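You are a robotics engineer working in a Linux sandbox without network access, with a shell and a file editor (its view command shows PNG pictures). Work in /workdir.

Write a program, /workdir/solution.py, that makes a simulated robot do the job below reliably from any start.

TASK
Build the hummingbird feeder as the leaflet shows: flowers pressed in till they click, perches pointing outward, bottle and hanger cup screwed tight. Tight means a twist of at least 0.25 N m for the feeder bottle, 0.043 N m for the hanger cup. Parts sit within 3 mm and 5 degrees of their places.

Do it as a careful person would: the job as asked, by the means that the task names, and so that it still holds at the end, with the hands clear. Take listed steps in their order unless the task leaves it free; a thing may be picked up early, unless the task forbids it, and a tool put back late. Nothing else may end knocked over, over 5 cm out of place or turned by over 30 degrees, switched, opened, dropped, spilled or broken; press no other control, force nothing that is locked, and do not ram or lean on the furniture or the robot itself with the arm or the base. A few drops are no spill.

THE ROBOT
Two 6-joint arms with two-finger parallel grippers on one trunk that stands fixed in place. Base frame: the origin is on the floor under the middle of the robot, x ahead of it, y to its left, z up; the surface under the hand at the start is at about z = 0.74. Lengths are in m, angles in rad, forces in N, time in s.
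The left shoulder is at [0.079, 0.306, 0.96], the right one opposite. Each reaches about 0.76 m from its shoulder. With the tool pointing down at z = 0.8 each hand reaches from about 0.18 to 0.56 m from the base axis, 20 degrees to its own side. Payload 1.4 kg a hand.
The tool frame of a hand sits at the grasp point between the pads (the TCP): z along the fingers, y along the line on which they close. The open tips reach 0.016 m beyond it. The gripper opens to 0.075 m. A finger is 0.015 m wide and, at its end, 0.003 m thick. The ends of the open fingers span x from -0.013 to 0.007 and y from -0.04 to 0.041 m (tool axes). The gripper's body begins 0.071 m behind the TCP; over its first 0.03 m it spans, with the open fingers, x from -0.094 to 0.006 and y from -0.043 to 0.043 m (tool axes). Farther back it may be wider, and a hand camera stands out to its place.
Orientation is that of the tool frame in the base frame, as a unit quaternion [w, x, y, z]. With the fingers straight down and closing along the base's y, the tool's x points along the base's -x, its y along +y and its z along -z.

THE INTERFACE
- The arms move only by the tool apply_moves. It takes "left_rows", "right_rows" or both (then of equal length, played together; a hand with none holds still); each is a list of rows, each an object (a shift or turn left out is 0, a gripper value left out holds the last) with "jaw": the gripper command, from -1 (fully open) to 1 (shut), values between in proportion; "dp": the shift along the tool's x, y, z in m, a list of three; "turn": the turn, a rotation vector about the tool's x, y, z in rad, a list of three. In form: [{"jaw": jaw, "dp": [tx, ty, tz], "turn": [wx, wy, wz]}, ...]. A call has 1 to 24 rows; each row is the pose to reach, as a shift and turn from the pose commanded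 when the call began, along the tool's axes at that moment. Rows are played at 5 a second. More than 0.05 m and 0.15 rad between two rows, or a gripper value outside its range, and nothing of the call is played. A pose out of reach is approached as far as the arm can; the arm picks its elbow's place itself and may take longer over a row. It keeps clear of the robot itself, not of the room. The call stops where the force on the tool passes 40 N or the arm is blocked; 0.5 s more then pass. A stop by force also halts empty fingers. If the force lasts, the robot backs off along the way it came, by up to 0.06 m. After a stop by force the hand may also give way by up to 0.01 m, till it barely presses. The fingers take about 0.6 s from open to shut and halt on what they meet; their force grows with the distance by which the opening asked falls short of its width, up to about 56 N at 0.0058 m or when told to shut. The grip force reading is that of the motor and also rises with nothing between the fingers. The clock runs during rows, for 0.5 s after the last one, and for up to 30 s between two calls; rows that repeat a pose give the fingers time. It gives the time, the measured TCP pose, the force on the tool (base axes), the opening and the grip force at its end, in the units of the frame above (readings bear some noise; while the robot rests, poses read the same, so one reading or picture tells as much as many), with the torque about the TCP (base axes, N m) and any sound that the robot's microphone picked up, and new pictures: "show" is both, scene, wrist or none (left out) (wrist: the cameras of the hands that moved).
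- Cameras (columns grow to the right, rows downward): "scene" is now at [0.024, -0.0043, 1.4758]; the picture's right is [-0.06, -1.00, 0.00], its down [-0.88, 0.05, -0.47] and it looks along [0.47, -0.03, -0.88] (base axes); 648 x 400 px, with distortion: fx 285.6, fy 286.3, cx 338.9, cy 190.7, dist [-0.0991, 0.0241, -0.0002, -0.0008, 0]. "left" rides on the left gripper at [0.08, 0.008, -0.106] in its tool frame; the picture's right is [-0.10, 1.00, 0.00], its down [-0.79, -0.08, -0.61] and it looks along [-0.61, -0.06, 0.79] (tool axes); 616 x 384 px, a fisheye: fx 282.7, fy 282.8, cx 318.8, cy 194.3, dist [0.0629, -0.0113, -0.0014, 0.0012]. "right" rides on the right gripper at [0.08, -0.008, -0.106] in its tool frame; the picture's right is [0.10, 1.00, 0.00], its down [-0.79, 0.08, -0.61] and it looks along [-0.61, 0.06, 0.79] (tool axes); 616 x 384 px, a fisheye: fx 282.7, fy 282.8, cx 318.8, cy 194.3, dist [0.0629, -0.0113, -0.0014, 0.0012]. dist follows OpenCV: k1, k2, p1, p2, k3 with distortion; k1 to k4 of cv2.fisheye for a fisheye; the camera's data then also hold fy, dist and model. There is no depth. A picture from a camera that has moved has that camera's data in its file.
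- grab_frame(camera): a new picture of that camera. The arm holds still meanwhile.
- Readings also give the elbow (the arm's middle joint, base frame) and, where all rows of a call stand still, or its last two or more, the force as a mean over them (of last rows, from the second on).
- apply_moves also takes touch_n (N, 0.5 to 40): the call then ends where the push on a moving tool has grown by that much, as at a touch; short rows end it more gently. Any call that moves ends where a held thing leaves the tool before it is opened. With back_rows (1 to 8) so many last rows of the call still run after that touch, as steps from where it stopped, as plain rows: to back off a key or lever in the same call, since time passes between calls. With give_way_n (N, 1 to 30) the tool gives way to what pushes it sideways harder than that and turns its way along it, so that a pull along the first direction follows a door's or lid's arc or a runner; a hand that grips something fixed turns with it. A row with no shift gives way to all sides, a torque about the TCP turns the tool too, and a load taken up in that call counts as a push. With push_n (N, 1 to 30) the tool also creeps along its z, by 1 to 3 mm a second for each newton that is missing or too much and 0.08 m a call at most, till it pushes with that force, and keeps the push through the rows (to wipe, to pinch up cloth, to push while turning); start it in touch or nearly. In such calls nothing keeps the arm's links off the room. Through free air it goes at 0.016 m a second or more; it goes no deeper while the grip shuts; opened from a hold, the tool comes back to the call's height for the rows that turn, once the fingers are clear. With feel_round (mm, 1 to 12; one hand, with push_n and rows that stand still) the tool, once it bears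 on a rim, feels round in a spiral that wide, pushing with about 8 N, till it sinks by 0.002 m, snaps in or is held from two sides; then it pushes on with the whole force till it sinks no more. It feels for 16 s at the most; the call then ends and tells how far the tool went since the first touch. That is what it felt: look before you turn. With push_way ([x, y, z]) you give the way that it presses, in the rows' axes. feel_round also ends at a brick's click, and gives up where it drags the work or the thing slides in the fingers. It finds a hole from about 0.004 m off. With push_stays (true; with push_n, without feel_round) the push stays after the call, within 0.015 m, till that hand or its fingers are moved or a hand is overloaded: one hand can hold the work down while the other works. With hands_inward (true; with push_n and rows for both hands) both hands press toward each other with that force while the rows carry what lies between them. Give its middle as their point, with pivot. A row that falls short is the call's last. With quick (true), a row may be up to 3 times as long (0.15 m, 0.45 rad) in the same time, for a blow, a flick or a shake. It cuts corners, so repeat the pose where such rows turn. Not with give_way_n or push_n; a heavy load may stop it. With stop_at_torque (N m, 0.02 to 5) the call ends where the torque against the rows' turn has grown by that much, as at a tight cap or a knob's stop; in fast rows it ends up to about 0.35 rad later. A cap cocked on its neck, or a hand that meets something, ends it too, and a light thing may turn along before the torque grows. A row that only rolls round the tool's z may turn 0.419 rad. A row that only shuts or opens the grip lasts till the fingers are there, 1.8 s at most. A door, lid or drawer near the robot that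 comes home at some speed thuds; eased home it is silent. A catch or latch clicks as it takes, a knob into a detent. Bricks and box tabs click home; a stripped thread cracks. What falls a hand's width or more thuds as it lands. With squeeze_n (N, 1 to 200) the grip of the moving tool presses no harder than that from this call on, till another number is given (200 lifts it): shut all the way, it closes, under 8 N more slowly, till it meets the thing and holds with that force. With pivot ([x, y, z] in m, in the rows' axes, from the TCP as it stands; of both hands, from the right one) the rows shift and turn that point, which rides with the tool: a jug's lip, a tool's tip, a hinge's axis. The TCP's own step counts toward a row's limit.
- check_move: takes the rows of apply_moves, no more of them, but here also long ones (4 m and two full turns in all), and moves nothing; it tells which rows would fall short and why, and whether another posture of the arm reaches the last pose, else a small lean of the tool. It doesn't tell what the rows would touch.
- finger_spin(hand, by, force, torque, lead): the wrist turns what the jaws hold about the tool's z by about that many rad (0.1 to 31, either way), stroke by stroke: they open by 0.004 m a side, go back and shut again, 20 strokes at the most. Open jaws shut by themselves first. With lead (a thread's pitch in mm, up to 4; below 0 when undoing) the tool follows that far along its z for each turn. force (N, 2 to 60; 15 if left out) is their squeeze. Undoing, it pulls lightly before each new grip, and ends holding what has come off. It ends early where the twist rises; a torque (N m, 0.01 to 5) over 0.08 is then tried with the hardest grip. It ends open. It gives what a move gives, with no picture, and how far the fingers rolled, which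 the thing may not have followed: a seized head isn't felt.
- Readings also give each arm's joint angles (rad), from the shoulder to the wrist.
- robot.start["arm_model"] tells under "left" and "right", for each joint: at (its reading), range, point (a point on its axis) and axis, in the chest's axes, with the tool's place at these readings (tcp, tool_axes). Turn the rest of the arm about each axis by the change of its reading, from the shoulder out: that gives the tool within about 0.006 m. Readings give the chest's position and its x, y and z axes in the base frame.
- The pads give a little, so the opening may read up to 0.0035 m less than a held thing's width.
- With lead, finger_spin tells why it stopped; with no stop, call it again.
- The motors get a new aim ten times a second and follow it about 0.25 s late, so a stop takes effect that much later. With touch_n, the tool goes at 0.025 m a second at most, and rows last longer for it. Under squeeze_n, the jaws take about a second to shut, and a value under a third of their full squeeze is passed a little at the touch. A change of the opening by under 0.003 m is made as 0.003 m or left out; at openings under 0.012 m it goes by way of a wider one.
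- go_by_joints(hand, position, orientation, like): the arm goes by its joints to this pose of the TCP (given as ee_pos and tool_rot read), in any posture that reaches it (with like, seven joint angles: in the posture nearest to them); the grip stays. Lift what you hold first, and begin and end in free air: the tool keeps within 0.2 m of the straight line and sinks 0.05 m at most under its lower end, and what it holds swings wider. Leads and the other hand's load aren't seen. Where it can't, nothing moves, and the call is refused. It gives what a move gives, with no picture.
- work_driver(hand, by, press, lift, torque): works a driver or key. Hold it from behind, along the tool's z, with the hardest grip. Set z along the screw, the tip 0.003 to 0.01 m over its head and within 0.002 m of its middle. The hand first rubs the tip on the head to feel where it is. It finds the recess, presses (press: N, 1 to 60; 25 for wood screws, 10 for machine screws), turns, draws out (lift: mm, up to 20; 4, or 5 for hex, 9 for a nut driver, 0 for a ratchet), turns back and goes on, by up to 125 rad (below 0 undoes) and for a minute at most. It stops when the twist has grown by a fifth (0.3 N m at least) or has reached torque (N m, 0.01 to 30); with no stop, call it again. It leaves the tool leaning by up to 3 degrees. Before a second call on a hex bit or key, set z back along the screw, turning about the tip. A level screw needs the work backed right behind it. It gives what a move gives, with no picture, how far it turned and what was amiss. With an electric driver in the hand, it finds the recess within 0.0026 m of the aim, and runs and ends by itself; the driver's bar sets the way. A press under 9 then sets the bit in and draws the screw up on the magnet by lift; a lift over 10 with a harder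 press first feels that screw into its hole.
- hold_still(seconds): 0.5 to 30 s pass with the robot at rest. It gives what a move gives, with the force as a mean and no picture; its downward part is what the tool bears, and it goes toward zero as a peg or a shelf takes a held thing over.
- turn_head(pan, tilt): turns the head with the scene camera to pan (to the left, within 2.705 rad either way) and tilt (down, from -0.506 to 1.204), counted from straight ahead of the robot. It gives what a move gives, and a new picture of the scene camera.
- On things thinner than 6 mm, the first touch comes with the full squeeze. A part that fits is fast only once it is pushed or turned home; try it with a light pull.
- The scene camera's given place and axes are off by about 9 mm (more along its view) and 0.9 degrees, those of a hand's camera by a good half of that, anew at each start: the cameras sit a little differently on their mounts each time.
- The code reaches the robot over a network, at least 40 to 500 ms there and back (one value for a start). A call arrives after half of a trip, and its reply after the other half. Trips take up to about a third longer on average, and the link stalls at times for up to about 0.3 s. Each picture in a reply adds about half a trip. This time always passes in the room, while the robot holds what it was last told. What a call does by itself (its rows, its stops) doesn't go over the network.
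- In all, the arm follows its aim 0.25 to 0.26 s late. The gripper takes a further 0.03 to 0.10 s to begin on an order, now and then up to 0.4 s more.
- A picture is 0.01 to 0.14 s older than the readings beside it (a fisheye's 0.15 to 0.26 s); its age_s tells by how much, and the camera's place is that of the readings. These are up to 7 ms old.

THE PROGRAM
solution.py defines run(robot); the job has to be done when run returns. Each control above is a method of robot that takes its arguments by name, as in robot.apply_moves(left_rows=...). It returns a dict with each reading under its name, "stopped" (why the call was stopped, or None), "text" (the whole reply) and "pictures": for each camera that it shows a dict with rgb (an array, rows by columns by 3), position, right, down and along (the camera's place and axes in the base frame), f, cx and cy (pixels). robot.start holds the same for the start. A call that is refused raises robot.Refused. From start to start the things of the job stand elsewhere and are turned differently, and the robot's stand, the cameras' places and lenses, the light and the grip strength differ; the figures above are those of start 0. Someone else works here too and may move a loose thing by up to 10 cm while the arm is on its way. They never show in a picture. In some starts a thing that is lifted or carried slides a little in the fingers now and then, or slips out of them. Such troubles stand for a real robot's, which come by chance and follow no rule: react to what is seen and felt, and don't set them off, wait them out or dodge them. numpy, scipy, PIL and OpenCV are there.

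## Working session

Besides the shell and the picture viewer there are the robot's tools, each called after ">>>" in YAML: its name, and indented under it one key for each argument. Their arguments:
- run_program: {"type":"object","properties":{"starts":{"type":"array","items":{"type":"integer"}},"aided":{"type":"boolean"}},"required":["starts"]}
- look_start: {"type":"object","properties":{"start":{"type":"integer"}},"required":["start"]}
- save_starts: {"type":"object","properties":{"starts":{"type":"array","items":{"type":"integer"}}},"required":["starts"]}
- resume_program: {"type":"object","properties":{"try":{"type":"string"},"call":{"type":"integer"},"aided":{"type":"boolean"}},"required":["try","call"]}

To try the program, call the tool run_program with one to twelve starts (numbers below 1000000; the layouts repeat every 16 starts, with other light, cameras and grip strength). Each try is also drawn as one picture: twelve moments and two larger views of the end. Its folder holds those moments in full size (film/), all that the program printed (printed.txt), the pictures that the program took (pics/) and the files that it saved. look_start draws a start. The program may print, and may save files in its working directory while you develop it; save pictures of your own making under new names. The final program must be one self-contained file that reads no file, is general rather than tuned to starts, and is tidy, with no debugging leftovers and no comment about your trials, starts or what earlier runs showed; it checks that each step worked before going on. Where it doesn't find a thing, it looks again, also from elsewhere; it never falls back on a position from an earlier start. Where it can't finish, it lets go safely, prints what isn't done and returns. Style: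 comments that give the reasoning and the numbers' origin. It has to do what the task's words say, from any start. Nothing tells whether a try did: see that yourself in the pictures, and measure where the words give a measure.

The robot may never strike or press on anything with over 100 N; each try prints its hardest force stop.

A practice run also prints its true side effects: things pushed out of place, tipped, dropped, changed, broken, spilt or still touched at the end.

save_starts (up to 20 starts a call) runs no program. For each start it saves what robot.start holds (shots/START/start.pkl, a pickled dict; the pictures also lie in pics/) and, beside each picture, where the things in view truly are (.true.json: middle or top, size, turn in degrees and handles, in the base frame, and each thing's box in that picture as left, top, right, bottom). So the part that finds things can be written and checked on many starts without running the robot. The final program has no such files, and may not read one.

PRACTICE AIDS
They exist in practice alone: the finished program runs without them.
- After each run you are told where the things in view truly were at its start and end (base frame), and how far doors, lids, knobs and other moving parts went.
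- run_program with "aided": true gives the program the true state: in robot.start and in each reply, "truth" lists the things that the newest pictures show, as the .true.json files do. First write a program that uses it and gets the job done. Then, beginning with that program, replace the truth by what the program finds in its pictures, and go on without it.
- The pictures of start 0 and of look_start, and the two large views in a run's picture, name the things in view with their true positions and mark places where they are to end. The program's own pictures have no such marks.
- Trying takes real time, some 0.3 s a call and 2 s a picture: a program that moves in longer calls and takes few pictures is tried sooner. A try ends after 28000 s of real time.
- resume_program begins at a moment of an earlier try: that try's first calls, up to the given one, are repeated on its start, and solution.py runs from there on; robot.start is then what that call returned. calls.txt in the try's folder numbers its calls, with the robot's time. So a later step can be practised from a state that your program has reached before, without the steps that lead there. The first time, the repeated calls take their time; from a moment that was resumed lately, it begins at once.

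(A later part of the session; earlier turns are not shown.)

View /workdir/runs/002_start8/pics/000_scene.png

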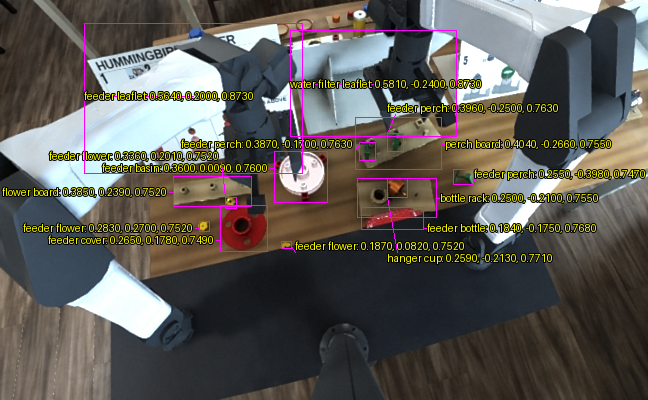

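```bash
cd /workdir; python3 -c "
import cv2, numpy as np
ims=[cv2.resize(cv2.imread(f'shots/8/pics/000_{c}.png'),None,fx=2,fy=2,interpolation=cv2.INTER_CUBIC) for c in ['left','right']]
cv2.imwrite('tmp/a.png',np.vstack(ims))
"
```

```text
(no output)
```

View /workdir/tmp/a.png

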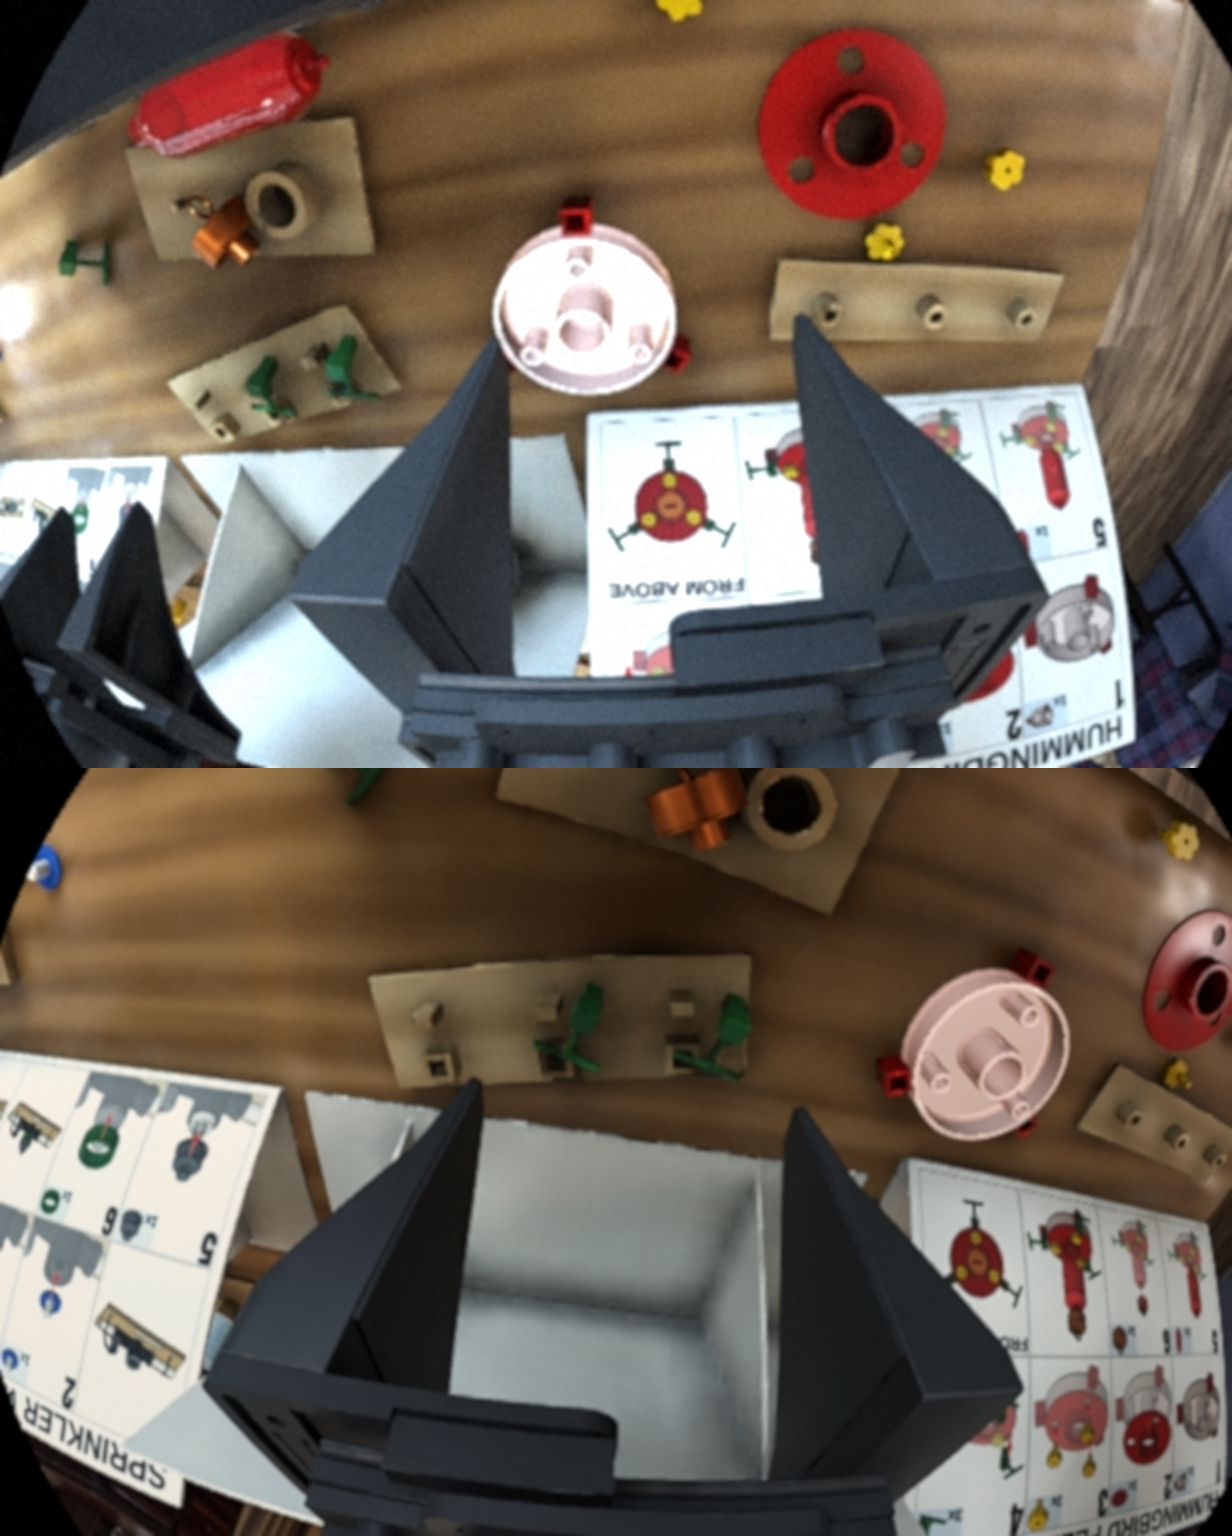

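```bash
cd /workdir; cat > dev/kin0.py <<'EOF'
import numpy as np, pickle
from scipy.spatial.transform import Rotation as Rot
np.set_printoptions(precision=4,suppress=True,linewidth=160)
for s in (0,8,3):
  d=pickle.load(open(f'shots/{s}/start.pkl','rb'))
  for side in ('left','right'):
    m=d['arm_model'][side]
    at=np.array(m['at']);P=np.array(m['point']);A=np.array(m['axis']);tcp=np.array(m['tcp']);R=np.array(m['tool_axes']).T
    # bring to zero-ish reference
    ref=np.array([0,0,0,np.pi/2,0,np.pi/2,0])
    for i in range(7):
        if i==2: continue
        r=Rot.from_rotvec(A[i]/np.linalg.norm(A[i])*(ref[i]-at[i])).as_matrix()
        for j in range(i+1,7):
            P[j]=P[i]+r@(P[j]-P[i]);A[j]=r@A[j]
        tcp=P[i]+r@(tcp-P[i]);R=r@R
    print(s,side);print(np.hstack([P,A]));print(tcp);print(R)
EOF
python3 dev/kin0.py | head -60
```

```text
0 left
[[ 0.06    0.3    -0.0409  0.      0.     -1.    ]
 [ 0.08    0.2999 -0.     -0.      1.      0.    ]
 [ 0.08    0.2999 -0.      0.      0.      0.    ]
 [ 0.08    0.2999  0.264  -0.      1.     -0.    ]
 [ 0.325   0.3     0.324  -0.      1.      0.    ]
 [ 0.3989  0.3     0.3635 -0.0001 -0.      1.    ]
 [ 0.4343  0.3     0.324  -1.      0.     -0.0001]]
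[0.5652 0.3    0.28  ]
[[ 0.      0.0001  1.    ]
 [ 0.0001  1.     -0.    ]
 [-1.0001  0.0001  0.0001]]
0 right
[[ 0.06   -0.3    -0.0409  0.      0.      1.    ]
 [ 0.08   -0.3     0.      0.      1.      0.    ]
 [ 0.08   -0.3     0.      0.      0.      0.    ]
 [ 0.08   -0.3     0.264   0.      1.     -0.    ]
 [ 0.325  -0.3     0.3241  0.      1.     -0.    ]
 [ 0.399  -0.3     0.3636  0.0002 -0.     -1.    ]
 [ 0.4343 -0.3     0.3241  1.     -0.      0.0002]]
[ 0.5654 -0.3     0.2801]
[[ 0.0002 -0.      1.    ]
 [-0.0001  1.     -0.    ]
 [-1.     -0.0001  0.0002]]
8 left
[[ 0.06    0.3    -0.0409  0.      0.     -1.    ]
 [ 0.08    0.3     0.     -0.0001  1.      0.    ]
 [ 0.08    0.3     0.      0.      0.      0.    ]
 [ 0.08    0.3     0.264  -0.0001  1.      0.    ]
 [ 0.325   0.3     0.3241 -0.0001  1.      0.    ]
 [ 0.399   0.3     0.3635 -0.0001 -0.      1.    ]
 [ 0.4343  0.3     0.324  -1.     -0.0001 -0.0001]]
[0.5653 0.3    0.2801]
[[ 0.0001 -0.0001  1.    ]
 [ 0.      1.      0.0001]
 [-1.0001  0.0001  0.0001]]
8 right
[[ 0.06   -0.3    -0.0409  0.      0.      1.    ]
 [ 0.0801 -0.2999  0.     -0.      1.      0.    ]
 [ 0.0801 -0.2999  0.      0.      0.      0.    ]
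 [ 0.08   -0.3     0.264  -0.      1.      0.    ]
 [ 0.325  -0.3     0.324  -0.      1.      0.    ]
 [ 0.399  -0.3     0.3635  0.0001  0.     -1.    ]
 [ 0.4343 -0.3     0.324   1.      0.0001  0.0001]]
[ 0.5653 -0.3     0.28  ]
[[ 0.0001 -0.      1.    ]
 [-0.      1.      0.0001]
 [-1.     -0.0001  0.0001]]
3 left
[[ 0.06    0.3    -0.0409  0.      0.     -1.    ]
 [ 0.08    0.3     0.      0.0001  1.      0.    ]
 [ 0.08    0.3     0.      0.      0.      0.    ]
 [ 0.08    0.3     0.264   0.0001  1.     -0.    ]
 [ 0.325   0.3     0.324   0.0001  1.     -0.    ]
 [ 0.399   0.3     0.3635 -0.      0.      1.    ]
 [ 0.4343  0.3     0.3239 -1.0001  0.0001 -0.    ]]
[0.5653 0.2999 0.28  ]
[[ 0.      0.0002  1.0001]
 [ 0.      1.     -0.0001]
 [-1.      0.0001  0.    ]]
```

```bash
cd /workdir; cat > dev/kin.py <<'EOF'
import numpy as np
from scipy.spatial.transform import Rotation as Rot
CHEST=np.array([0,0,0.96])
def rv(v): return Rot.from_rotvec(v).as_matrix()
def rlog(R): return Rot.from_matrix(R).as_rotvec()
def T(R=np.eye(3),p=(0,0,0)):
    M=np.eye(4);M[:3,:3]=R;M[:3,3]=p;return M
def inv(M): return T(M[:3,:3].T,-M[:3,:3].T@M[:3,3])
def Rx(a): return rv([a,0,0])
def Ry(a): return rv([0,a,0])
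def Rz(a): return rv([0,0,a])
DOWN=np.array([[-1.,0,0],[0,1,0],[0,0,-1]])
SG={'left':-1,'right':1}
LO=np.array([-2.583,-1.536,0.035,-1.536,0.035,-2.059]);HI=np.array([3.019,2.059,3.054,1.536,3.107,2.059])
UP=0.264;FX,FZ=0.245,0.06;FORE=np.hypot(FX,FZ);FA=np.arctan2(FZ,FX);WR=0.074;TZ=0.1663;TX=0.044
R0=np.array([[0.,0,1],[0,1,0],[-1,0,0]])
def fk(side,q,frames=False):
    s=SG[side]
    M=T(Rz(s*q[0]),[0.06,-0.3*s,0.96])
    A=M@T(Ry(q[1]),[0.02,0,0])
    B=A@T(Ry(q[2]-np.pi/2),[0,0,UP])
    C=B@T(Ry(q[3]),[FX,0,FZ])
    D=C@T(Rz(-s*(q[4]-np.pi/2)),[WR,0,0])
    E=D@T(Rx(s*q[5]))@T(R0,[TZ,0,-TX])
    return (M,A,B,C,D,E) if frames else E
def wrap(a): return (a+np.pi)%(2*np.pi)-np.pi
def ik(side,M):
    s=SG[side];R=M[:3,:3]
    W=M[:3,3]-TZ*R[:,2]-TX*R[:,0]-[0.06,-0.3*s,0.96]
    a=np.arctan2(W[1],W[0]);Rl=Rz(-a)@R;z=Rl[:,2]
    yaw=np.arcsin(np.clip(z[1],-1,1));pit=np.arctan2(-z[2],z[0])
    r=np.hypot(W[0],W[1])-0.02-WR*np.cos(pit);h=W[2]+WR*np.sin(pit)
    d=np.hypot(r,h)
    if d>UP+FORE-1e-4 or d<0.03: return None
    q1=np.arctan2(r,h)-np.arccos((UP**2+d*d-FORE**2)/(2*UP*d))
    q2=np.pi-np.arccos((UP**2+FORE**2-d*d)/(2*UP*FORE))+FA
    q3=wrap(pit-q1-q2+np.pi/2)
    X=(Ry(pit)@Rz(yaw)).T@Rl@R0.T
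    return np.array([s*a,q1,q2,q3,np.pi/2-s*yaw,s*np.arctan2(X[2,1],X[1,1])])
def margin(q): return -9 if q is None else min((q-LO).min(),(HI-q).min())
def pose_of(d,side):
    w,x,y,z=d[side+'_tool_rot'];return T(Rot.from_quat([x,y,z,w]).as_matrix(),d[side+'_ee_pos'])
def joints_of(d,side): return np.delete(np.array(d[side+'_joint angles']),2)
if __name__=='__main__':
    import pickle
    np.set_printoptions(precision=4,suppress=True,linewidth=160)
    for s in (0,8,3,5):
        d=pickle.load(open(f'shots/{s}/start.pkl','rb'))
        for side in SG:
            q=joints_of(d,side);M=pose_of(d,side);E=inv(M)@fk(side,q)
            print(E[:3,3],rlog(E[:3,:3]),ik(side,M)-q)
EOF
python3 dev/kin.py
cat > solution.py <<'EOF'
import os, sys, time
import numpy as np
def run(robot):
    print('cwd', os.getcwd(), 'cpus', os.cpu_count(), 'dev visible', os.path.exists('/workdir/dev/kin.py'))
    t=time.time(); a=np.random.rand(600,600); [np.linalg.solve(a,a) for _ in range(10)]; print('bench',time.time()-t)
    print(robot.start.get('truth'))
    t=time.time()
    r=robot.apply_moves(right_rows=[{'dp':[0,0,0.02*i]} for i in (1,2,3)],show='wrist')
    print(time.time()-t)
    print(r['text']); print([k for k in r])
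    t=time.time()
    r=robot.grab_frame(camera='left'); print(time.time()-t); print(r['text']); print([k for k in r]); print(r.get('truth'))
    r=robot.check_move(right_rows=[{'dp':[-0.4,0,0]}]); print(r)
    t=time.time()
    r=robot.apply_moves(right_rows=[{'dp':[0,0,0]}]*3); print(r['text'],time.time()-t)
    r=robot.apply_moves(right_rows=[{'dp':[0,0,0.02*i]} for i in range(1,10)],touch_n=5); print(r['text'],r['stopped'])
    r=robot.hold_still(seconds=1); print(r['text'])
    r=robot.apply_moves(right_rows=[{'dp':[0,0,-0.02*i]} for i in range(1,6)]); print(r['text'])
    r=robot.apply_moves(right_rows=[{'jaw':1}],show='wrist'); print(r['text'])
    r=robot.turn_head(pan=0.0,tilt=1.0); print(r['text'])
EOF
```

```text
[-0.0001  0.      0.0003] [-0.0014  0.0007  0.    ] [-0.0009 -0.0007 -0.0006  0.001  -0.0016 -0.0009]
[ 0.0001  0.0004 -0.0001] [ 0.0012  0.0004 -0.    ] [-0.0019 -0.0001  0.0005 -0.0008 -0.0012 -0.0018]
[-0.0003  0.0003 -0.0001] [ 0.0006 -0.001  -0.003 ] [ 0.0015  0.0014 -0.0011  0.0009 -0.0002 -0.0015]
[0.0002 0.0003 0.0002] [-0.0002  0.0013 -0.002 ] [-0.0011 -0.0007 -0.0002 -0.0003  0.0006  0.0009]
[ 0.0002  0.0003 -0.0001] [-0.0005  0.0002 -0.001 ] [ 0.0003  0.0012 -0.0012 -0.0005 -0.0002 -0.0008]
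[ 0.0001 -0.0001  0.0003] [ 0.0002  0.0006 -0.    ] [ 0.0002 -0.0005 -0.0008  0.0006 -0.0001  0.0002]
[-0.0003 -0.     -0.    ] [ 0.0005 -0.0029 -0.    ] [-0.0003  0.0014 -0.0015  0.0024 -0.0019 -0.0003]
[-0.0003 -0.0001 -0.0001] [ 0.0011 -0.0025  0.0009] [-0.0001  0.0013 -0.0007  0.0019 -0.0011 -0.0011]
```

>>> run_program:
  starts: [7]
  aided: true

```text
start 7: the program ran to its end; ended at 16 s after 9 calls; force stops 0; side effects: none; picture: runs/003_start7/film.png
truly, at the start (base frame, m): feeder basin middle [0.475, 0.03, 0.76], turned -91.0 degrees; feeder cover middle [0.402, 0.311, 0.749], turned -42.0 degrees; feeder perch middle [0.551, -0.126, 0.755], turned 151.0 degrees; feeder perch middle [0.551, -0.259, 0.755], turned 124.0 degrees; feeder perch middle [0.554, -0.395, 0.747], turned -71.0 degrees; feeder flower middle [0.468, 0.187, 0.752], turned 139.0 degrees; feeder flower middle [0.514, 0.364, 0.752], turned 28.0 degrees; feeder flower middle [0.408, 0.132, 0.752], turned -102.0 degrees; feeder bottle middle [0.345, -0.261, 0.768], turned 66.0 degrees; hanger cup middle [0.429, -0.304, 0.763], turned 86.0 degrees; new diaphragm middle [0.46, -0.63, 0.749], turned -90.0 degrees; flower board middle [0.56, 0.29, 0.752], turned -90.0 degrees; bottle rack middle [0.43, -0.16, 0.755], turned -90.0 degrees
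truly, at the end (base frame, m): feeder basin middle [0.475, 0.03, 0.76], turned -91.0 degrees; feeder cover middle [0.402, 0.311, 0.749], turned -42.0 degrees; feeder perch middle [0.551, -0.126, 0.755], turned 151.0 degrees; feeder perch middle [0.551, -0.259, 0.755], turned 124.0 degrees; feeder perch middle [0.554, -0.395, 0.747], turned -71.0 degrees; feeder flower middle [0.468, 0.187, 0.752], turned 139.0 degrees; feeder flower middle [0.514, 0.364, 0.752], turned 28.0 degrees; feeder flower middle [0.408, 0.132, 0.752], turned -102.0 degrees; feeder bottle middle [0.345, -0.261, 0.768], turned 66.0 degrees; hanger cup middle [0.429, -0.304, 0.763], turned 86.0 degrees; new diaphragm middle [0.46, -0.63, 0.749], turned -90.0 degrees; flower board middle [0.56, 0.29, 0.752], turned -90.0 degrees; bottle rack middle [0.43, -0.16, 0.755], turned -90.0 degrees; perch board middle [0.555, -0.23, 0.755], turned -90.0 degrees; valve bonnet middle [0.51, -0.85, 0.832], turned -90.0 degrees
xes: [[1.0, 0.0, 0.0], [0.0, 1.0, 0.0], [0.0, 0.0, 1.0]]
head pan, tilt: [0.01, 1.063]
time_s: 13.7
left_ee_pos: [0.2784, 0.4366, 0.9829]
left_tool_rot: [-0.002, -0.002, 1.0, 0.006]
left_force: [0.7, 0.4, -0.1]
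left_moment: [-0.02, 0.02, 0.0]
left_width: 0.075
left_finger_force: 0.0
left_joint angles: [-0.473, 0.089, 0.0, 1.723, 1.33, 1.583, -0.469]
left_elbow: [0.0991, 0.3201, 1.2231]
right_ee_pos: [0.2402, -0.4887, 0.8153]
right_tool_rot: [-0.007, 0.002, 1.0, -0.003]
right_force: [0.1, 0.3, -0.3]
right_moment: [-0.02, -0.01, 0.0]
right_width: 0.075
right_finger_force: 0.1
right_joint angles: [-0.693, 0.3, 0.0, 2.185, 0.665, 1.583, -0.689]
right_elbow: [0.1352, -0.3619, 1.2119]
right joints allow a turn about the tool's z of: [2.967, -1.396]
chest position: [0.0001, 0.0001, 0.9601]
chest axes: [[1.0, 0.0, 0.0], [0.0, 1.0, 0.0], [0.0, 0.0, 1.0]]
head pan, tilt: [0.01, 1.063]
time_s: 14.8
left_ee_pos: [0.2784, 0.4367, 0.9829]
left_tool_rot: [-0.002, -0.002, 1.0, 0.006]
left_force: [0.1, 0.1, -0.2]
left_mean force: [-0.17, -0.06, -0.2]
left_moment: [0.01, 0.02, 0.05]
left_width: 0.075
left_finger_force: 0.0
left_joint angles: [-0.473, 0.089, 0.0, 1.723, 1.33, 1.583, -0.469]
left_elbow: [0.0991, 0.3201, 1.2231]
right_ee_pos: [0.2408, -0.4886, 0.8163]
right_tool_rot: [-0.007, 0.001, 1.0, -0.003]
right_force: [-0.1, -0.7, 0.3]
right_mean force: [-0.33, -0.15, -0.52]
right_moment: [0.0, 0.02, 0.02]
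right_width: 0.0
right_finger_force: 38.6
right_joint angles: [-0.691, 0.297, 0.0, 2.182, 0.67, 1.583, -0.689]
right_elbow: [0.1352, -0.3619, 1.2119]
right joints allow a turn about the tool's z of: [2.967, -1.396]
chest position: [0.0001, 0.0001, 0.9601]
chest axes: [[1.0, 0.0, 0.0], [0.0, 1.0, 0.0], [0.0, 0.0, 1.0]]
head pan, tilt: [0.01, 1.063]
time_s: 16.0
left_ee_pos: [0.2784, 0.4367, 0.9829]
left_tool_rot: [-0.002, -0.002, 1.0, 0.006]
left_force: [0.4, 0.3, 0.2]
left_moment: [0.01, 0.06, 0.02]
left_width: 0.075
left_finger_force: 0.0
left_joint angles: [-0.473, 0.089, 0.0, 1.721, 1.33, 1.583, -0.469]
left_elbow: [0.0991, 0.3201, 1.2231]
right_ee_pos: [0.2409, -0.4887, 0.8164]
right_tool_rot: [-0.007, 0.001, 1.0, -0.003]
right_force: [0.0, 0.3, -0.5]
right_moment: [-0.01, 0.0, 0.01]
right_width: 0.0
right_finger_force: 37.9
right_joint angles: [-0.691, 0.297, 0.0, 2.182, 0.67, 1.583, -0.689]
right_elbow: [0.1352, -0.3619, 1.2119]
chest position: [0.0001, 0.0001, 0.9601]
chest axes: [[1.0, 0.0, 0.0], [0.0, 1.0, 0.0], [0.0, 0.0, 1.0]]
head pan, tilt: [-0.002, 1.0]
```

```bash
cd /workdir; ls -R runs/003_start7; cat runs/003_start7/calls.txt; grep -v -E "elbow|chest|^left_|head pan" runs/003_start7/printed.txt | cut -c1-900
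```

```text
runs/003_start7:
calls.txt
film
film.png
pics
printed.txt
solution.py

runs/003_start7/film:
00_0s.png
01_0s.png
02_11s.png
03_11s.png
04_11s.png
05_11s.png
06_16s.png
07_16s.png
08_16s.png
09_16s.png
10_16s.png
11_16s.png

runs/003_start7/pics:
000_left.json
000_left.png
000_right.json
000_right.png
000_scene.json
000_scene.png
001_right.json
001_right.png
002_left.json
002_left.png
009_right.json
009_right.png
010_scene.json
010_scene.png
1 1.4 s apply_moves
2 1.5 s grab_frame
3 1.6 s check_move
4 2.8 s apply_moves
5 10.5 s apply_moves
6 12.1 s hold_still
7 13.7 s apply_moves
8 14.8 s apply_moves
9 16.0 s turn_head
cwd /workdir/runs/003_start7 cpus 2 dev visible True
bench 0.2190237045288086
[{'name': 'feeder basin', 'centre': [0.475, 0.03, 0.76], 'size': [0.136, 0.131, 0.04], 'yaw': -91.0, 'tilt': 0, 'foot_top_z': [0.74, 0.78]}, {'name': 'feeder cover', 'centre': [0.402, 0.311, 0.749], 'size': [0.114, 0.113, 0.018], 'yaw': -42.0, 'tilt': 0, 'foot_top_z': [0.74, 0.758]}, {'name': 'feeder perch', 'centre': [0.551, -0.126, 0.755], 'size': [0.043, 0.042, 0.034], 'yaw': 151.0, 'tilt': 34, 'foot_top_z': [0.729, 0.781]}, {'name': 'feeder perch', 'centre': [0.551, -0.259, 0.755], 'size': [0.043, 0.042, 0.034], 'yaw': 124.0, 'tilt': 34, 'foot_top_z': [0.729, 0.781]}, {'name': 'feeder perch', 'centre': [0.554, -0.395, 0.747], 'size': [0.043, 0.042, 0.034], 'yaw': -71.0, 'tilt': 34, 'foot_top_z': [0.721, 0.773]}, {'name': 'feeder flower', 'centre': [0.468, 0.187, 0.752], 'size': [0.025, 0.025, 0.024], 'yaw': 139.0, 'tilt': 180, 'foot_top_z': [0.74, 0.763]}, {'name': 'feeder flower', '
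1.6821401119232178
time_s: 1.4
right_ee_pos: [0.2444, -0.4905, 0.9043]
right_tool_rot: [0.002, 0.002, 1.0, -0.01]
right_force: [-0.4, 0.7, 0.9]
right_moment: [0.02, -0.01, -0.02]
right_width: 0.075
right_finger_force: 0.0
right_joint angles: [-0.689, 0.129, 0.0, 1.993, 1.005, 1.583, -0.686]
right joints allow a turn about the tool's z of: [2.967, -1.396]
0.7191088199615479
taken
['stopped', 'text', 'taken', 'truth', 'pictures']
[{'name': 'feeder basin', 'centre': [0.475, 0.03, 0.76], 'size': [0.136, 0.131, 0.04], 'yaw': -91.0, 'tilt': 0, 'foot_top_z': [0.74, 0.78]}, {'name': 'feeder cover', 'centre': [0.402, 0.311, 0.749], 'size': [0.114, 0.113, 0.018], 'yaw': -42.0, 'tilt': 0, 'foot_top_z': [0.74, 0.758]}, {'name': 'feeder perch', 'centre': [0.551, -0.126, 0.755], 'size': [0.043, 0.042, 0.034], 'yaw': 151.0, 'tilt': 34, 'foot_top_z': [0.729, 0.781]}, {'name': 'feeder perch', 'centre': [0.551, -0.259, 0.755], 'size': [0.043, 0.042, 0.034], 'yaw': 124.0, 'tilt': 34, 'foot_top_z': [0.729, 0.781]}, {'name': 'feeder perch', 'centre': [0.554, -0.395, 0.747], 'size': [0.043, 0.042, 0.034], 'yaw': -71.0, 'tilt': 34, 'foot_top_z': [0.721, 0.773]}, {'name': 'feeder flower', 'centre': [0.468, 0.187, 0.752], 'size': [0.025, 0.025, 0.024], 'yaw': 139.0, 'tilt': 180, 'foot_top_z': [0.74, 0.763]}, {'name': 'feeder flower', '
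{'stopped': None, 'text': 'right hand would fall short: row 1 (row 1: joint 4 at its end (1 is at the shoulder); short by 0.164 m and 0.0 rad; no clear posture reaches the last pose from here)', 'right hand would fall short': 'row 1 (row 1: joint 4 at its end (1 is at the shoulder); short by 0.164 m and 0.0 rad; no clear posture reaches the last pose from here)', 'truth': [{'name': 'feeder basin', 'centre': [0.475, 0.03, 0.76], 'size': [0.136, 0.131, 0.04], 'yaw': -91.0, 'tilt': 0, 'foot_top_z': [0.74, 0.78]}, {'name': 'feeder cover', 'centre': [0.402, 0.311, 0.749], 'size': [0.114, 0.113, 0.018], 'yaw': -42.0, 'tilt': 0, 'foot_top_z': [0.74, 0.758]}, {'name': 'feeder perch', 'centre': [0.551, -0.126, 0.755], 'size': [0.043, 0.042, 0.034], 'yaw': 151.0, 'tilt': 34, 'foot_top_z': [0.729, 0.781]}, {'name': 'feeder perch', 'centre': [0.551, -0.259, 0.755], 'size': [0.043, 0.042, 0.034], 'ya
time_s: 2.8
right_ee_pos: [0.2445, -0.4904, 0.9042]
right_tool_rot: [0.002, 0.002, 1.0, -0.01]
right_force: [0.8, 0.2, 0.5]
right_mean force: [0.22, 0.11, 0.4]
right_moment: [0.01, -0.01, -0.01]
right_width: 0.075
right_finger_force: 0.1
right_joint angles: [-0.689, 0.129, 0.0, 1.993, 1.005, 1.583, -0.686]
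right joints allow a turn about the tool's z of: [2.967, -1.396]
time_s: 10.5
right_ee_pos: [0.2444, -0.493, 0.7227]
right_tool_rot: [-0.001, 0.0, 1.0, -0.008]
right_force: [0.5, 0.3, 0.0]
right_moment: [-0.02, 0.01, -0.01]
right_width: 0.075
right_finger_force: 0.2
right_joint angles: [-0.695, 0.592, 0.0, 2.25, 0.291, 1.583, -0.693]
right joints allow a turn about the tool's z of: [0.524, -1.396]
time_s: 12.1
right_ee_pos: [0.2443, -0.493, 0.7227]
right_tool_rot: [-0.001, 0.0, 1.0, -0.008]
right_force: [0.6, -0.1, 0.9]
right_mean force: [0.25, 0.28, 0.39]
right_moment: [0.0, 0.02, -0.01]
right_width: 0.075
right_finger_force: 0.0
right_joint angles: [-0.695, 0.592, 0.0, 2.25, 0.291, 1.583, -0.693]
time_s: 13.7
right_ee_pos: [0.2402, -0.4887, 0.8153]
right_tool_rot: [-0.007, 0.002, 1.0, -0.003]
right_force: [0.1, 0.3, -0.3]
right_moment: [-0.02, -0.01, 0.0]
right_width: 0.075
right_finger_force: 0.1
right_joint angles: [-0.693, 0.3, 0.0, 2.185, 0.665, 1.583, -0.689]
right joints allow a turn about the tool's z of: [2.967, -1.396]
time_s: 14.8
right_ee_pos: [0.2408, -0.4886, 0.8163]
right_tool_rot: [-0.007, 0.001, 1.0, -0.003]
right_force: [-0.1, -0.7, 0.3]
right_mean force: [-0.33, -0.15, -0.52]
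right_moment: [0.0, 0.02, 0.02]
right_width: 0.0
right_finger_force: 38.6
right_joint angles: [-0.691, 0.297, 0.0, 2.182, 0.67, 1.583, -0.689]
right joints allow a turn about the tool's z of: [2.967, -1.396]
time_s: 16.0
right_ee_pos: [0.2409, -0.4887, 0.8164]
right_tool_rot: [-0.007, 0.001, 1.0, -0.003]
right_force: [0.0, 0.3, -0.5]
right_moment: [-0.01, 0.0, 0.01]
right_width: 0.0
right_finger_force: 37.9
right_joint angles: [-0.691, 0.297, 0.0, 2.182, 0.67, 1.583, -0.689]
```

View /workdir/runs/003_start7/film.png

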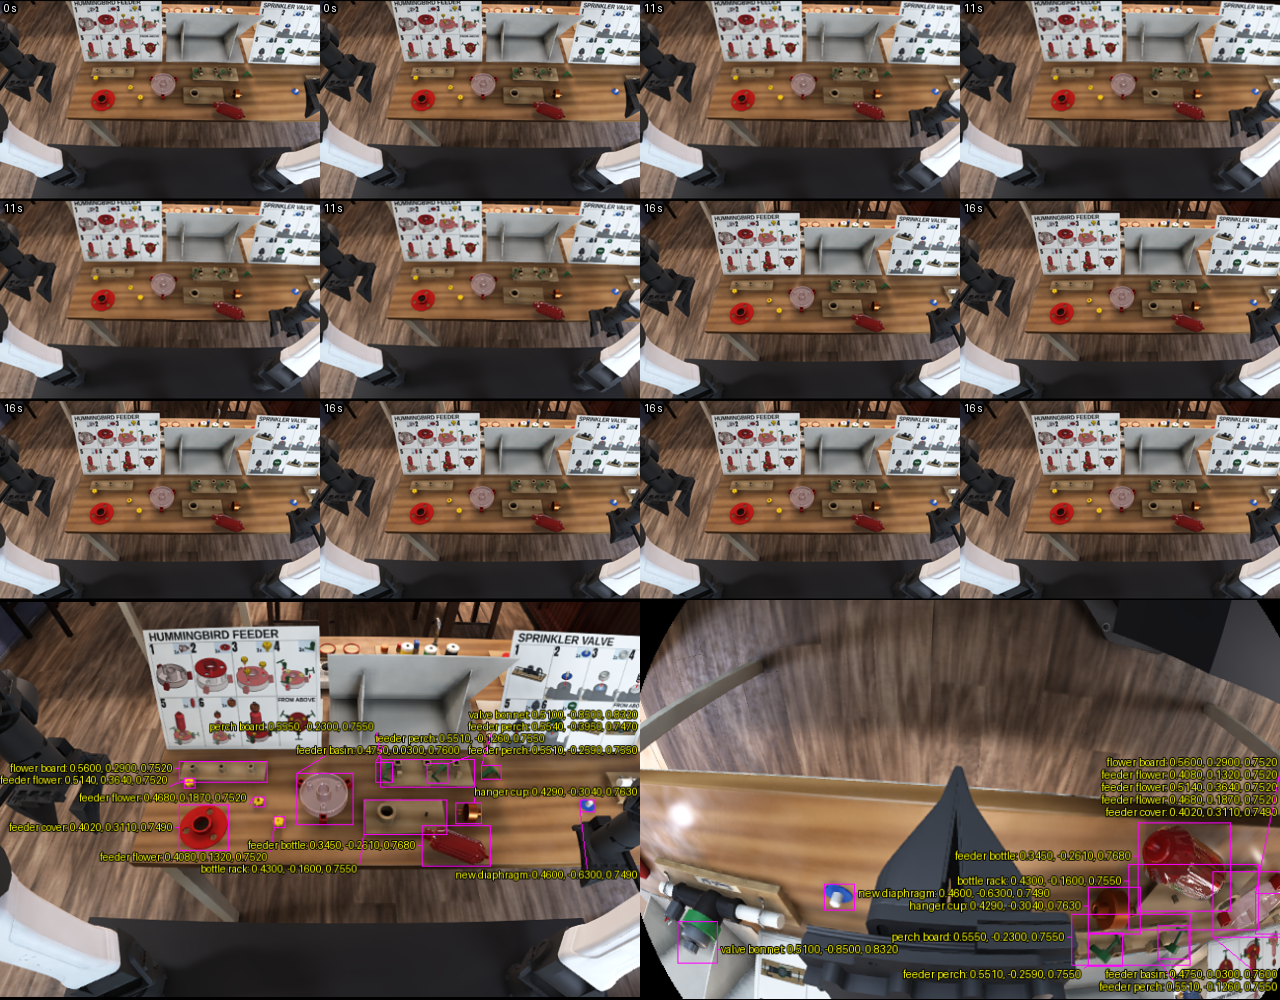

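```bash
cd /workdir; cat > dev/rb.py <<'EOF'
import numpy as np, pickle, time
from kin import *
np.set_printoptions(precision=4,suppress=True,linewidth=170)
CAM_T={'left':np.array([0.08,0.008,-0.106]),'right':np.array([0.08,-0.008,-0.106])}
class RB:
    def __init__(s,robot):
        s.r=robot;s.last=dict(robot.start);s.log=[];s.pics=[]
        s.cmd={k:pose_of(robot.start,k) for k in SG}
        s.truth0=robot.start.get('truth')
    def take(s,r,tag=''):
        s.last.update(r)
        s.log.append(dict(tag=tag,cmd={k:v.copy() for k,v in s.cmd.items()},r={k:v for k,v in r.items() if k!='pictures'}))
        if r.get('stopped'): print('STOP',tag,r['stopped'])
        for c,p in (r.get('pictures') or {}).items():
            s.pics.append(dict(cam=c,pic=p,tag=tag,read={k:v for k,v in s.last.items() if k not in('pictures','arm_model')},cmd={k:v.copy() for k,v in s.cmd.items()}))
        return r
    def rows(s,side,poses,jaw=None):
        out=[]
        for M in poses:
            D=inv(s.cmd[side])@M
            row={'dp':D[:3,3].tolist(),'turn':rlog(D[:3,:3]).tolist()}
            if jaw is not None: row['jaw']=jaw
            out.append(row)
        return out
    def play(s,side,poses,tag='',jaw=None,**kw):
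        for i in range(0,len(poses),24):
            ch=poses[i:i+24]
            r=s.r.apply_moves(**{side+'_rows':s.rows(side,ch,jaw)},**kw)
            s.cmd[side]=ch[-1].copy()
            s.take(r,tag)
            if r['stopped']:
                s.cmd[side]=pose_of(r,side);break
        return r
    def line(s,side,M,step=0.03,astep=0.12,hold=0,**kw):
        A=s.cmd[side];d=M[:3,3]-A[:3,3];w=rlog(A[:3,:3].T@M[:3,:3])
        n=int(max(np.linalg.norm(d)/step,np.linalg.norm(w)/astep))+1
        return s.play(side,[T(A[:3,:3]@rv(w*i/n),A[:3,3]+d*i/n) for i in range(1,n+1)]+[M]*hold,**kw)
    def jmove(s,side,M,hold=1,**kw):
        q0=ik(side,s.cmd[side]);q1=ik(side,M)
        assert margin(q1)>0,(q1,)
        n=2
        while True:
            P=[fk(side,q0+(q1-q0)*i/n) for i in range(n+1)]
            if all(np.linalg.norm(a[:3,3]-b[:3,3])<0.035 and np.linalg.norm(rlog(a[:3,:3].T@b[:3,:3]))<0.13 for a,b in zip(P,P[1:])): break
            n+=1
        return s.play(side,P[1:]+[M]*hold,**kw)
    def jaw(s,side,width,**kw):
        return s.play(side,[s.cmd[side]],jaw=1-2*width/0.075,**kw)
    def snap(s,cam,tag=''):
        return s.take(s.r.grab_frame(camera=cam),tag)['pictures'][cam]
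    def pose(s,side): return pose_of(s.last,side)
    def save(s,name='data.pkl'): pickle.dump(dict(log=s.log,pics=s.pics,truth0=s.truth0),open(name,'wb'))
def tool(p,yaw=0,pitch=0,roll=0):
    """pitch>0: fingers point away (to +x of the yawed frame)"""
    return T(Rz(yaw)@Ry(-pitch)@Rx(roll)@DOWN,p)
def view_pose(side,target,dist,yaw,pitch,roll=0,up=0.3):
    """tool pose that has target 'up' rad above the camera axis at dist"""
    R=tool([0,0,0],yaw,pitch,roll)[:3,:3]
    a=np.arctan2(0.61,0.79)-up
    pt=CAM_T[side]+dist*np.array([-np.sin(a),0,np.cos(a)])
    return T(R,np.array(target)-R@pt)
EOF
cat > solution.py <<'EOF'
import sys; sys.path.insert(0,'/workdir/dev')
from rb import *
def run(robot):
    b=RB(robot)
    b.take(robot.turn_head(pan=0.0,tilt=1.0),'head')
    tr=robot.start['truth']
    def get(n): return [np.array(t['centre']) for t in tr if t['name']==n]
    jobs={'left':[('basin',get('feeder basin')[0],0.19),('cover',get('feeder cover')[0],0.17),('fl0',get('feeder flower')[0],0.15),('fl2',get('feeder flower')[2],0.15),('fb',np.array([0.56,0.29,0.75]),0.19)],
          'right':[('basin',get('feeder basin')[0],0.19),('bottle',get('feeder bottle')[0],0.2),('cup',get('hanger cup')[0],0.16),('p2',get('feeder perch')[2],0.155),('p1',get('feeder perch')[1],0.16),('rack',np.array([0.43,-0.13,0.76]),0.18)]}
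    for side in jobs:
        home=b.cmd[side].copy()
        for name,p,d in jobs[side]:
            az=np.arctan2(p[1]+0.3*SG[side],p[0]-0.06)
            for yaw,pitch in [(0,0),(0,0.35),(0.9,0.1),(-0.9,0.1),(0,-0.4)]:
                for dd in np.arange(d,d+0.1,0.005):
                    M=view_pose(side,p,dd,az+yaw,pitch,up=0.33)
                    if M[2,3]>(0.835 if name=='bottle' else 0.81 if name in('basin','cup','rack') else 0.795): break
                if margin(ik(side,M))<0.05 or M[0,3]>0.585: print('skip',side,name,yaw,pitch,M[:3,3]);continue
                U=b.cmd[side].copy();U[2,3]=max(U[2,3],0.85);b.line(side,U)
                U=M.copy();U[2,3]=max(U[2,3],0.85)
                if margin(ik(side,U))<0: continue
                b.jmove(side,U);b.line(side,M,hold=2)
                b.snap(side,f'{name} {yaw} {pitch} {dd:.3f}')
        U=b.cmd[side].copy();U[2,3]=max(U[2,3],0.86);b.line(side,U)
        b.jmove(side,home)
    b.save()
EOF
```

```text
(no output)
```

>>> run_program:
  starts: [7]
  aided: true

```text
start 7: the program ran to its end; ended at 172 s after 140 calls; force stops 0; side effects: none; picture: runs/004_start7/film.png
truly, at the start (base frame, m): feeder basin middle [0.475, 0.03, 0.76], turned -91.0 degrees; feeder cover middle [0.402, 0.311, 0.749], turned -42.0 degrees; feeder perch middle [0.551, -0.126, 0.755], turned 151.0 degrees; feeder perch middle [0.551, -0.259, 0.755], turned 124.0 degrees; feeder perch middle [0.554, -0.395, 0.747], turned -71.0 degrees; feeder flower middle [0.468, 0.187, 0.752], turned 139.0 degrees; feeder flower middle [0.514, 0.364, 0.752], turned 28.0 degrees; feeder flower middle [0.408, 0.132, 0.752], turned -102.0 degrees; feeder bottle middle [0.345, -0.261, 0.768], turned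 66.0 degrees; hanger cup middle [0.429, -0.304, 0.763], turned 86.0 degrees; new diaphragm middle [0.46, -0.63, 0.749], turned -90.0 degrees; flower board middle [0.56, 0.29, 0.752], turned -90.0 degrees; bottle rack middle [0.43, -0.16, 0.755], turned -90.0 degrees
truly, at the end (base frame, m): feeder basin middle [0.475, 0.03, 0.76], turned -91.0 degrees; feeder cover middle [0.402, 0.311, 0.749], turned -42.0 degrees; feeder perch middle [0.551, -0.126, 0.755], turned 151.0 degrees; feeder perch middle [0.551, -0.259, 0.755], turned 124.0 degrees; feeder perch middle [0.554, -0.395, 0.747], turned -71.0 degrees; feeder flower middle [0.468, 0.187, 0.752], turned 139.0 degrees; feeder flower middle [0.514, 0.364, 0.752], turned 28.0 degrees; feeder flower middle [0.408, 0.132, 0.752], turned -102.0 degrees; feeder bottle middle [0.345, -0.261, 0.768], turned 66.0 degrees; hanger cup middle [0.429, -0.304, 0.763], turned 86.0 degrees; new diaphragm middle [0.46, -0.63, 0.749], turned -90.0 degrees; flower board middle [0.56, 0.29, 0.752], turned -90.0 degrees; bottle rack middle [0.43, -0.16, 0.755], turned -90.0 degrees
skip left basin 0 0 [0.4865 0.013  0.8339]
skip left basin 0 -0.4 [ 0.5093 -0.0019  0.8207]
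skip left cover 0 -0.4 [0.4477 0.3045 0.7997]
skip left fl0 0 -0.4 [0.5093 0.1673 0.7978]
skip left fl2 0 -0.4 [0.4451 0.1052 0.7978]
skip left fb 0 0 [0.5787 0.2816 0.8239]
skip left fb 0.9 0.1 [0.5734 0.2937 0.8254]
skip left fb 0 -0.4 [0.606  0.2811 0.8107]
skip right basin 0 0 [0.4848 0.048  0.8339]
skip right basin 0.9 0.1 [0.467  0.0414 0.8354]
skip right basin -0.9 0.1 [0.4879 0.0352 0.8354]
skip right basin 0 -0.4 [0.5062 0.065  0.8207]
skip right cup 0 -0.4 [ 0.4745 -0.2965  0.8137]
skip right p2 0 0 [ 0.5819 -0.3922  0.7972]
skip right p2 -0.9 0.1 [ 0.5721 -0.4124  0.7951]
skip right p2 0 -0.4 [ 0.6001 -0.3957  0.7977]
skip right p1 0 0 [ 0.5788 -0.2487  0.8005]
skip right p1 0 -0.4 [ 0.5949 -0.2473  0.7958]
skip right rack 0 -0.4 [ 0.468  -0.1038  0.8107]
```

```bash
cd /workdir; cat > dev/sheet.py <<'EOF'
import sys,pickle,cv2,numpy as np
def sheet(pics,out,box=(208,20,428,220),z=2,cols=4):
    ims=[]
    for i,p in pics:
        im=p['pic']['rgb'][:,:,::-1][box[1]:box[3],box[0]:box[2]]
        im=cv2.resize(im,None,fx=z,fy=z,interpolation=cv2.INTER_CUBIC)
        cv2.putText(im,f"{i} {p['cam'][0]} {p['tag']}",(4,16),0,0.5,(255,255,255),1)
        ims.append(im)
    while len(ims)%cols: ims.append(np.zeros_like(ims[0]))
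    cv2.imwrite(out,np.vstack([np.hstack(ims[i:i+cols]) for i in range(0,len(ims),cols)]))
if __name__=='__main__':
    d=pickle.load(open(sys.argv[1],'rb'))
    idx=eval(sys.argv[2]); kw=eval('dict('+(sys.argv[3] if len(sys.argv)>3 else '')+')')
    sheet([(i,d['pics'][i]) for i in idx],'tmp/a.png',**kw)
EOF
python3 - <<'EOF'
import pickle
d=pickle.load(open('runs/004_start7/data.pkl','rb'))
print([(i,p['cam'],p['tag']) for i,p in enumerate(d['pics'])])
EOF
python3 dev/sheet.py runs/004_start7/data.pkl "[1,2,3,4,5,6]" "box=(180,0,460,230),z=2.2,cols=3"
```

```text
[(0, 'scene', 'head'), (1, 'left', 'basin 0 0.35 0.190'), (2, 'left', 'basin -0.9 0.1 0.190'), (3, 'left', 'cover 0 0 0.170'), (4, 'left', 'cover 0 0.35 0.170'), (5, 'left', 'cover 0.9 0.1 0.170'), (6, 'left', 'cover -0.9 0.1 0.170'), (7, 'left', 'fl0 0 0 0.160'), (8, 'left', 'fl0 0 0.35 0.150'), (9, 'left', 'fl0 0.9 0.1 0.155'), (10, 'left', 'fl0 -0.9 0.1 0.155'), (11, 'left', 'fl2 0 0 0.160'), (12, 'left', 'fl2 0 0.35 0.150'), (13, 'left', 'fl2 0.9 0.1 0.155'), (14, 'left', 'fl2 -0.9 0.1 0.155'), (15, 'left', 'fb 0 0.35 0.190'), (16, 'left', 'fb -0.9 0.1 0.190'), (17, 'right', 'basin 0 0.35 0.190'), (18, 'right', 'bottle 0 0 0.200'), (19, 'right', 'bottle 0 0.35 0.200'), (20, 'right', 'bottle 0.9 0.1 0.200'), (21, 'right', 'bottle -0.9 0.1 0.200'), (22, 'right', 'bottle 0 -0.4 0.200'), (23, 'right', 'cup 0 0 0.165'), (24, 'right', 'cup 0 0.35 0.160'), (25, 'right', 'cup 0.9 0.1 0.160'), (26, 'right', 'cup -0.9 0.1 0.160'), (27, 'right', 'p2 0 0.35 0.155'), (28, 'right', 'p1 0 0.35 0.160'), (29, 'right', 'p1 0.9 0.1 0.160'), (30, 'right', 'rack 0 0 0.180'), (31, 'right', 'rack 0 0.35 0.180'), (32, 'right', 'rack 0.9 0.1 0.180'), (33, 'right', 'rack -0.9 0.1 0.180')]
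```

View /workdir/tmp/a.png

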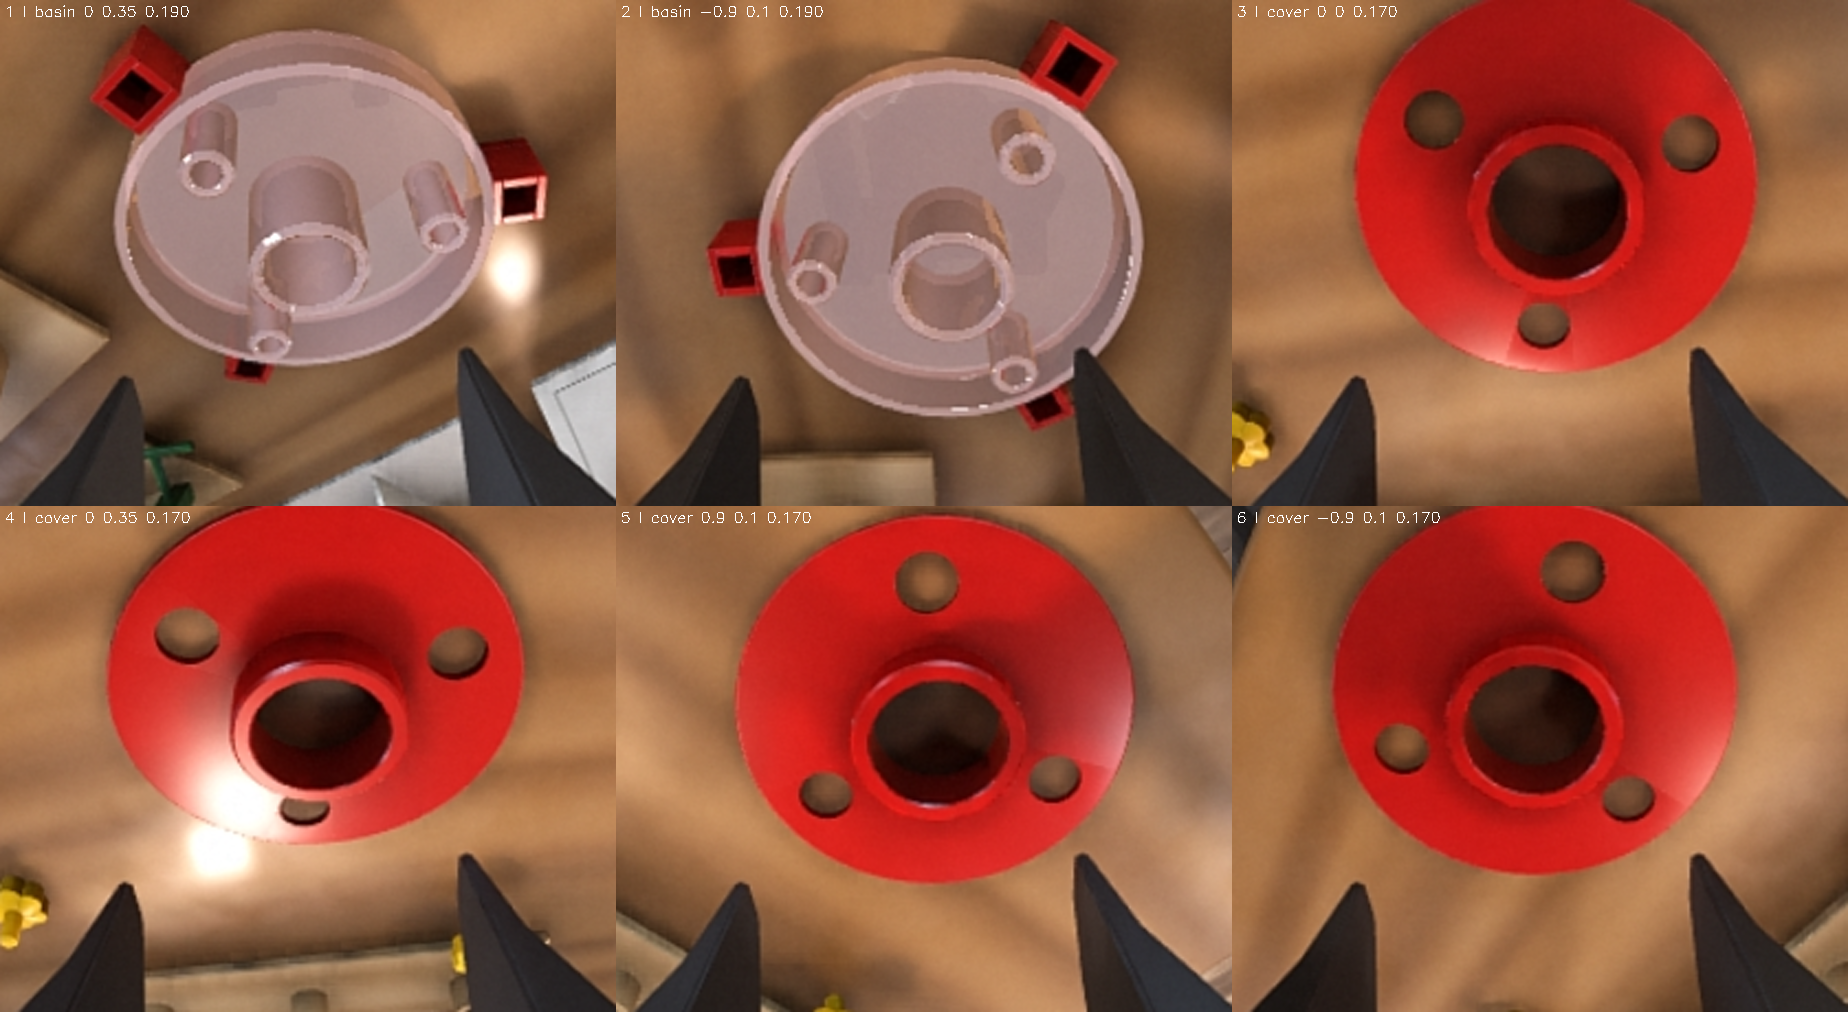

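```bash
cd /workdir; python3 dev/sheet.py runs/004_start7/data.pkl "[7,8,9,11,12,13,23,24,25,26,27,29]" "box=(255,35,385,155),z=3.6,cols=4"; cp tmp/a.png tmp/b.png;  python3 dev/sheet.py runs/004_start7/data.pkl "[18,19,21,28,30,15]" "box=(170,0,470,230),z=2,cols=3"
```

```text
(no output)
```

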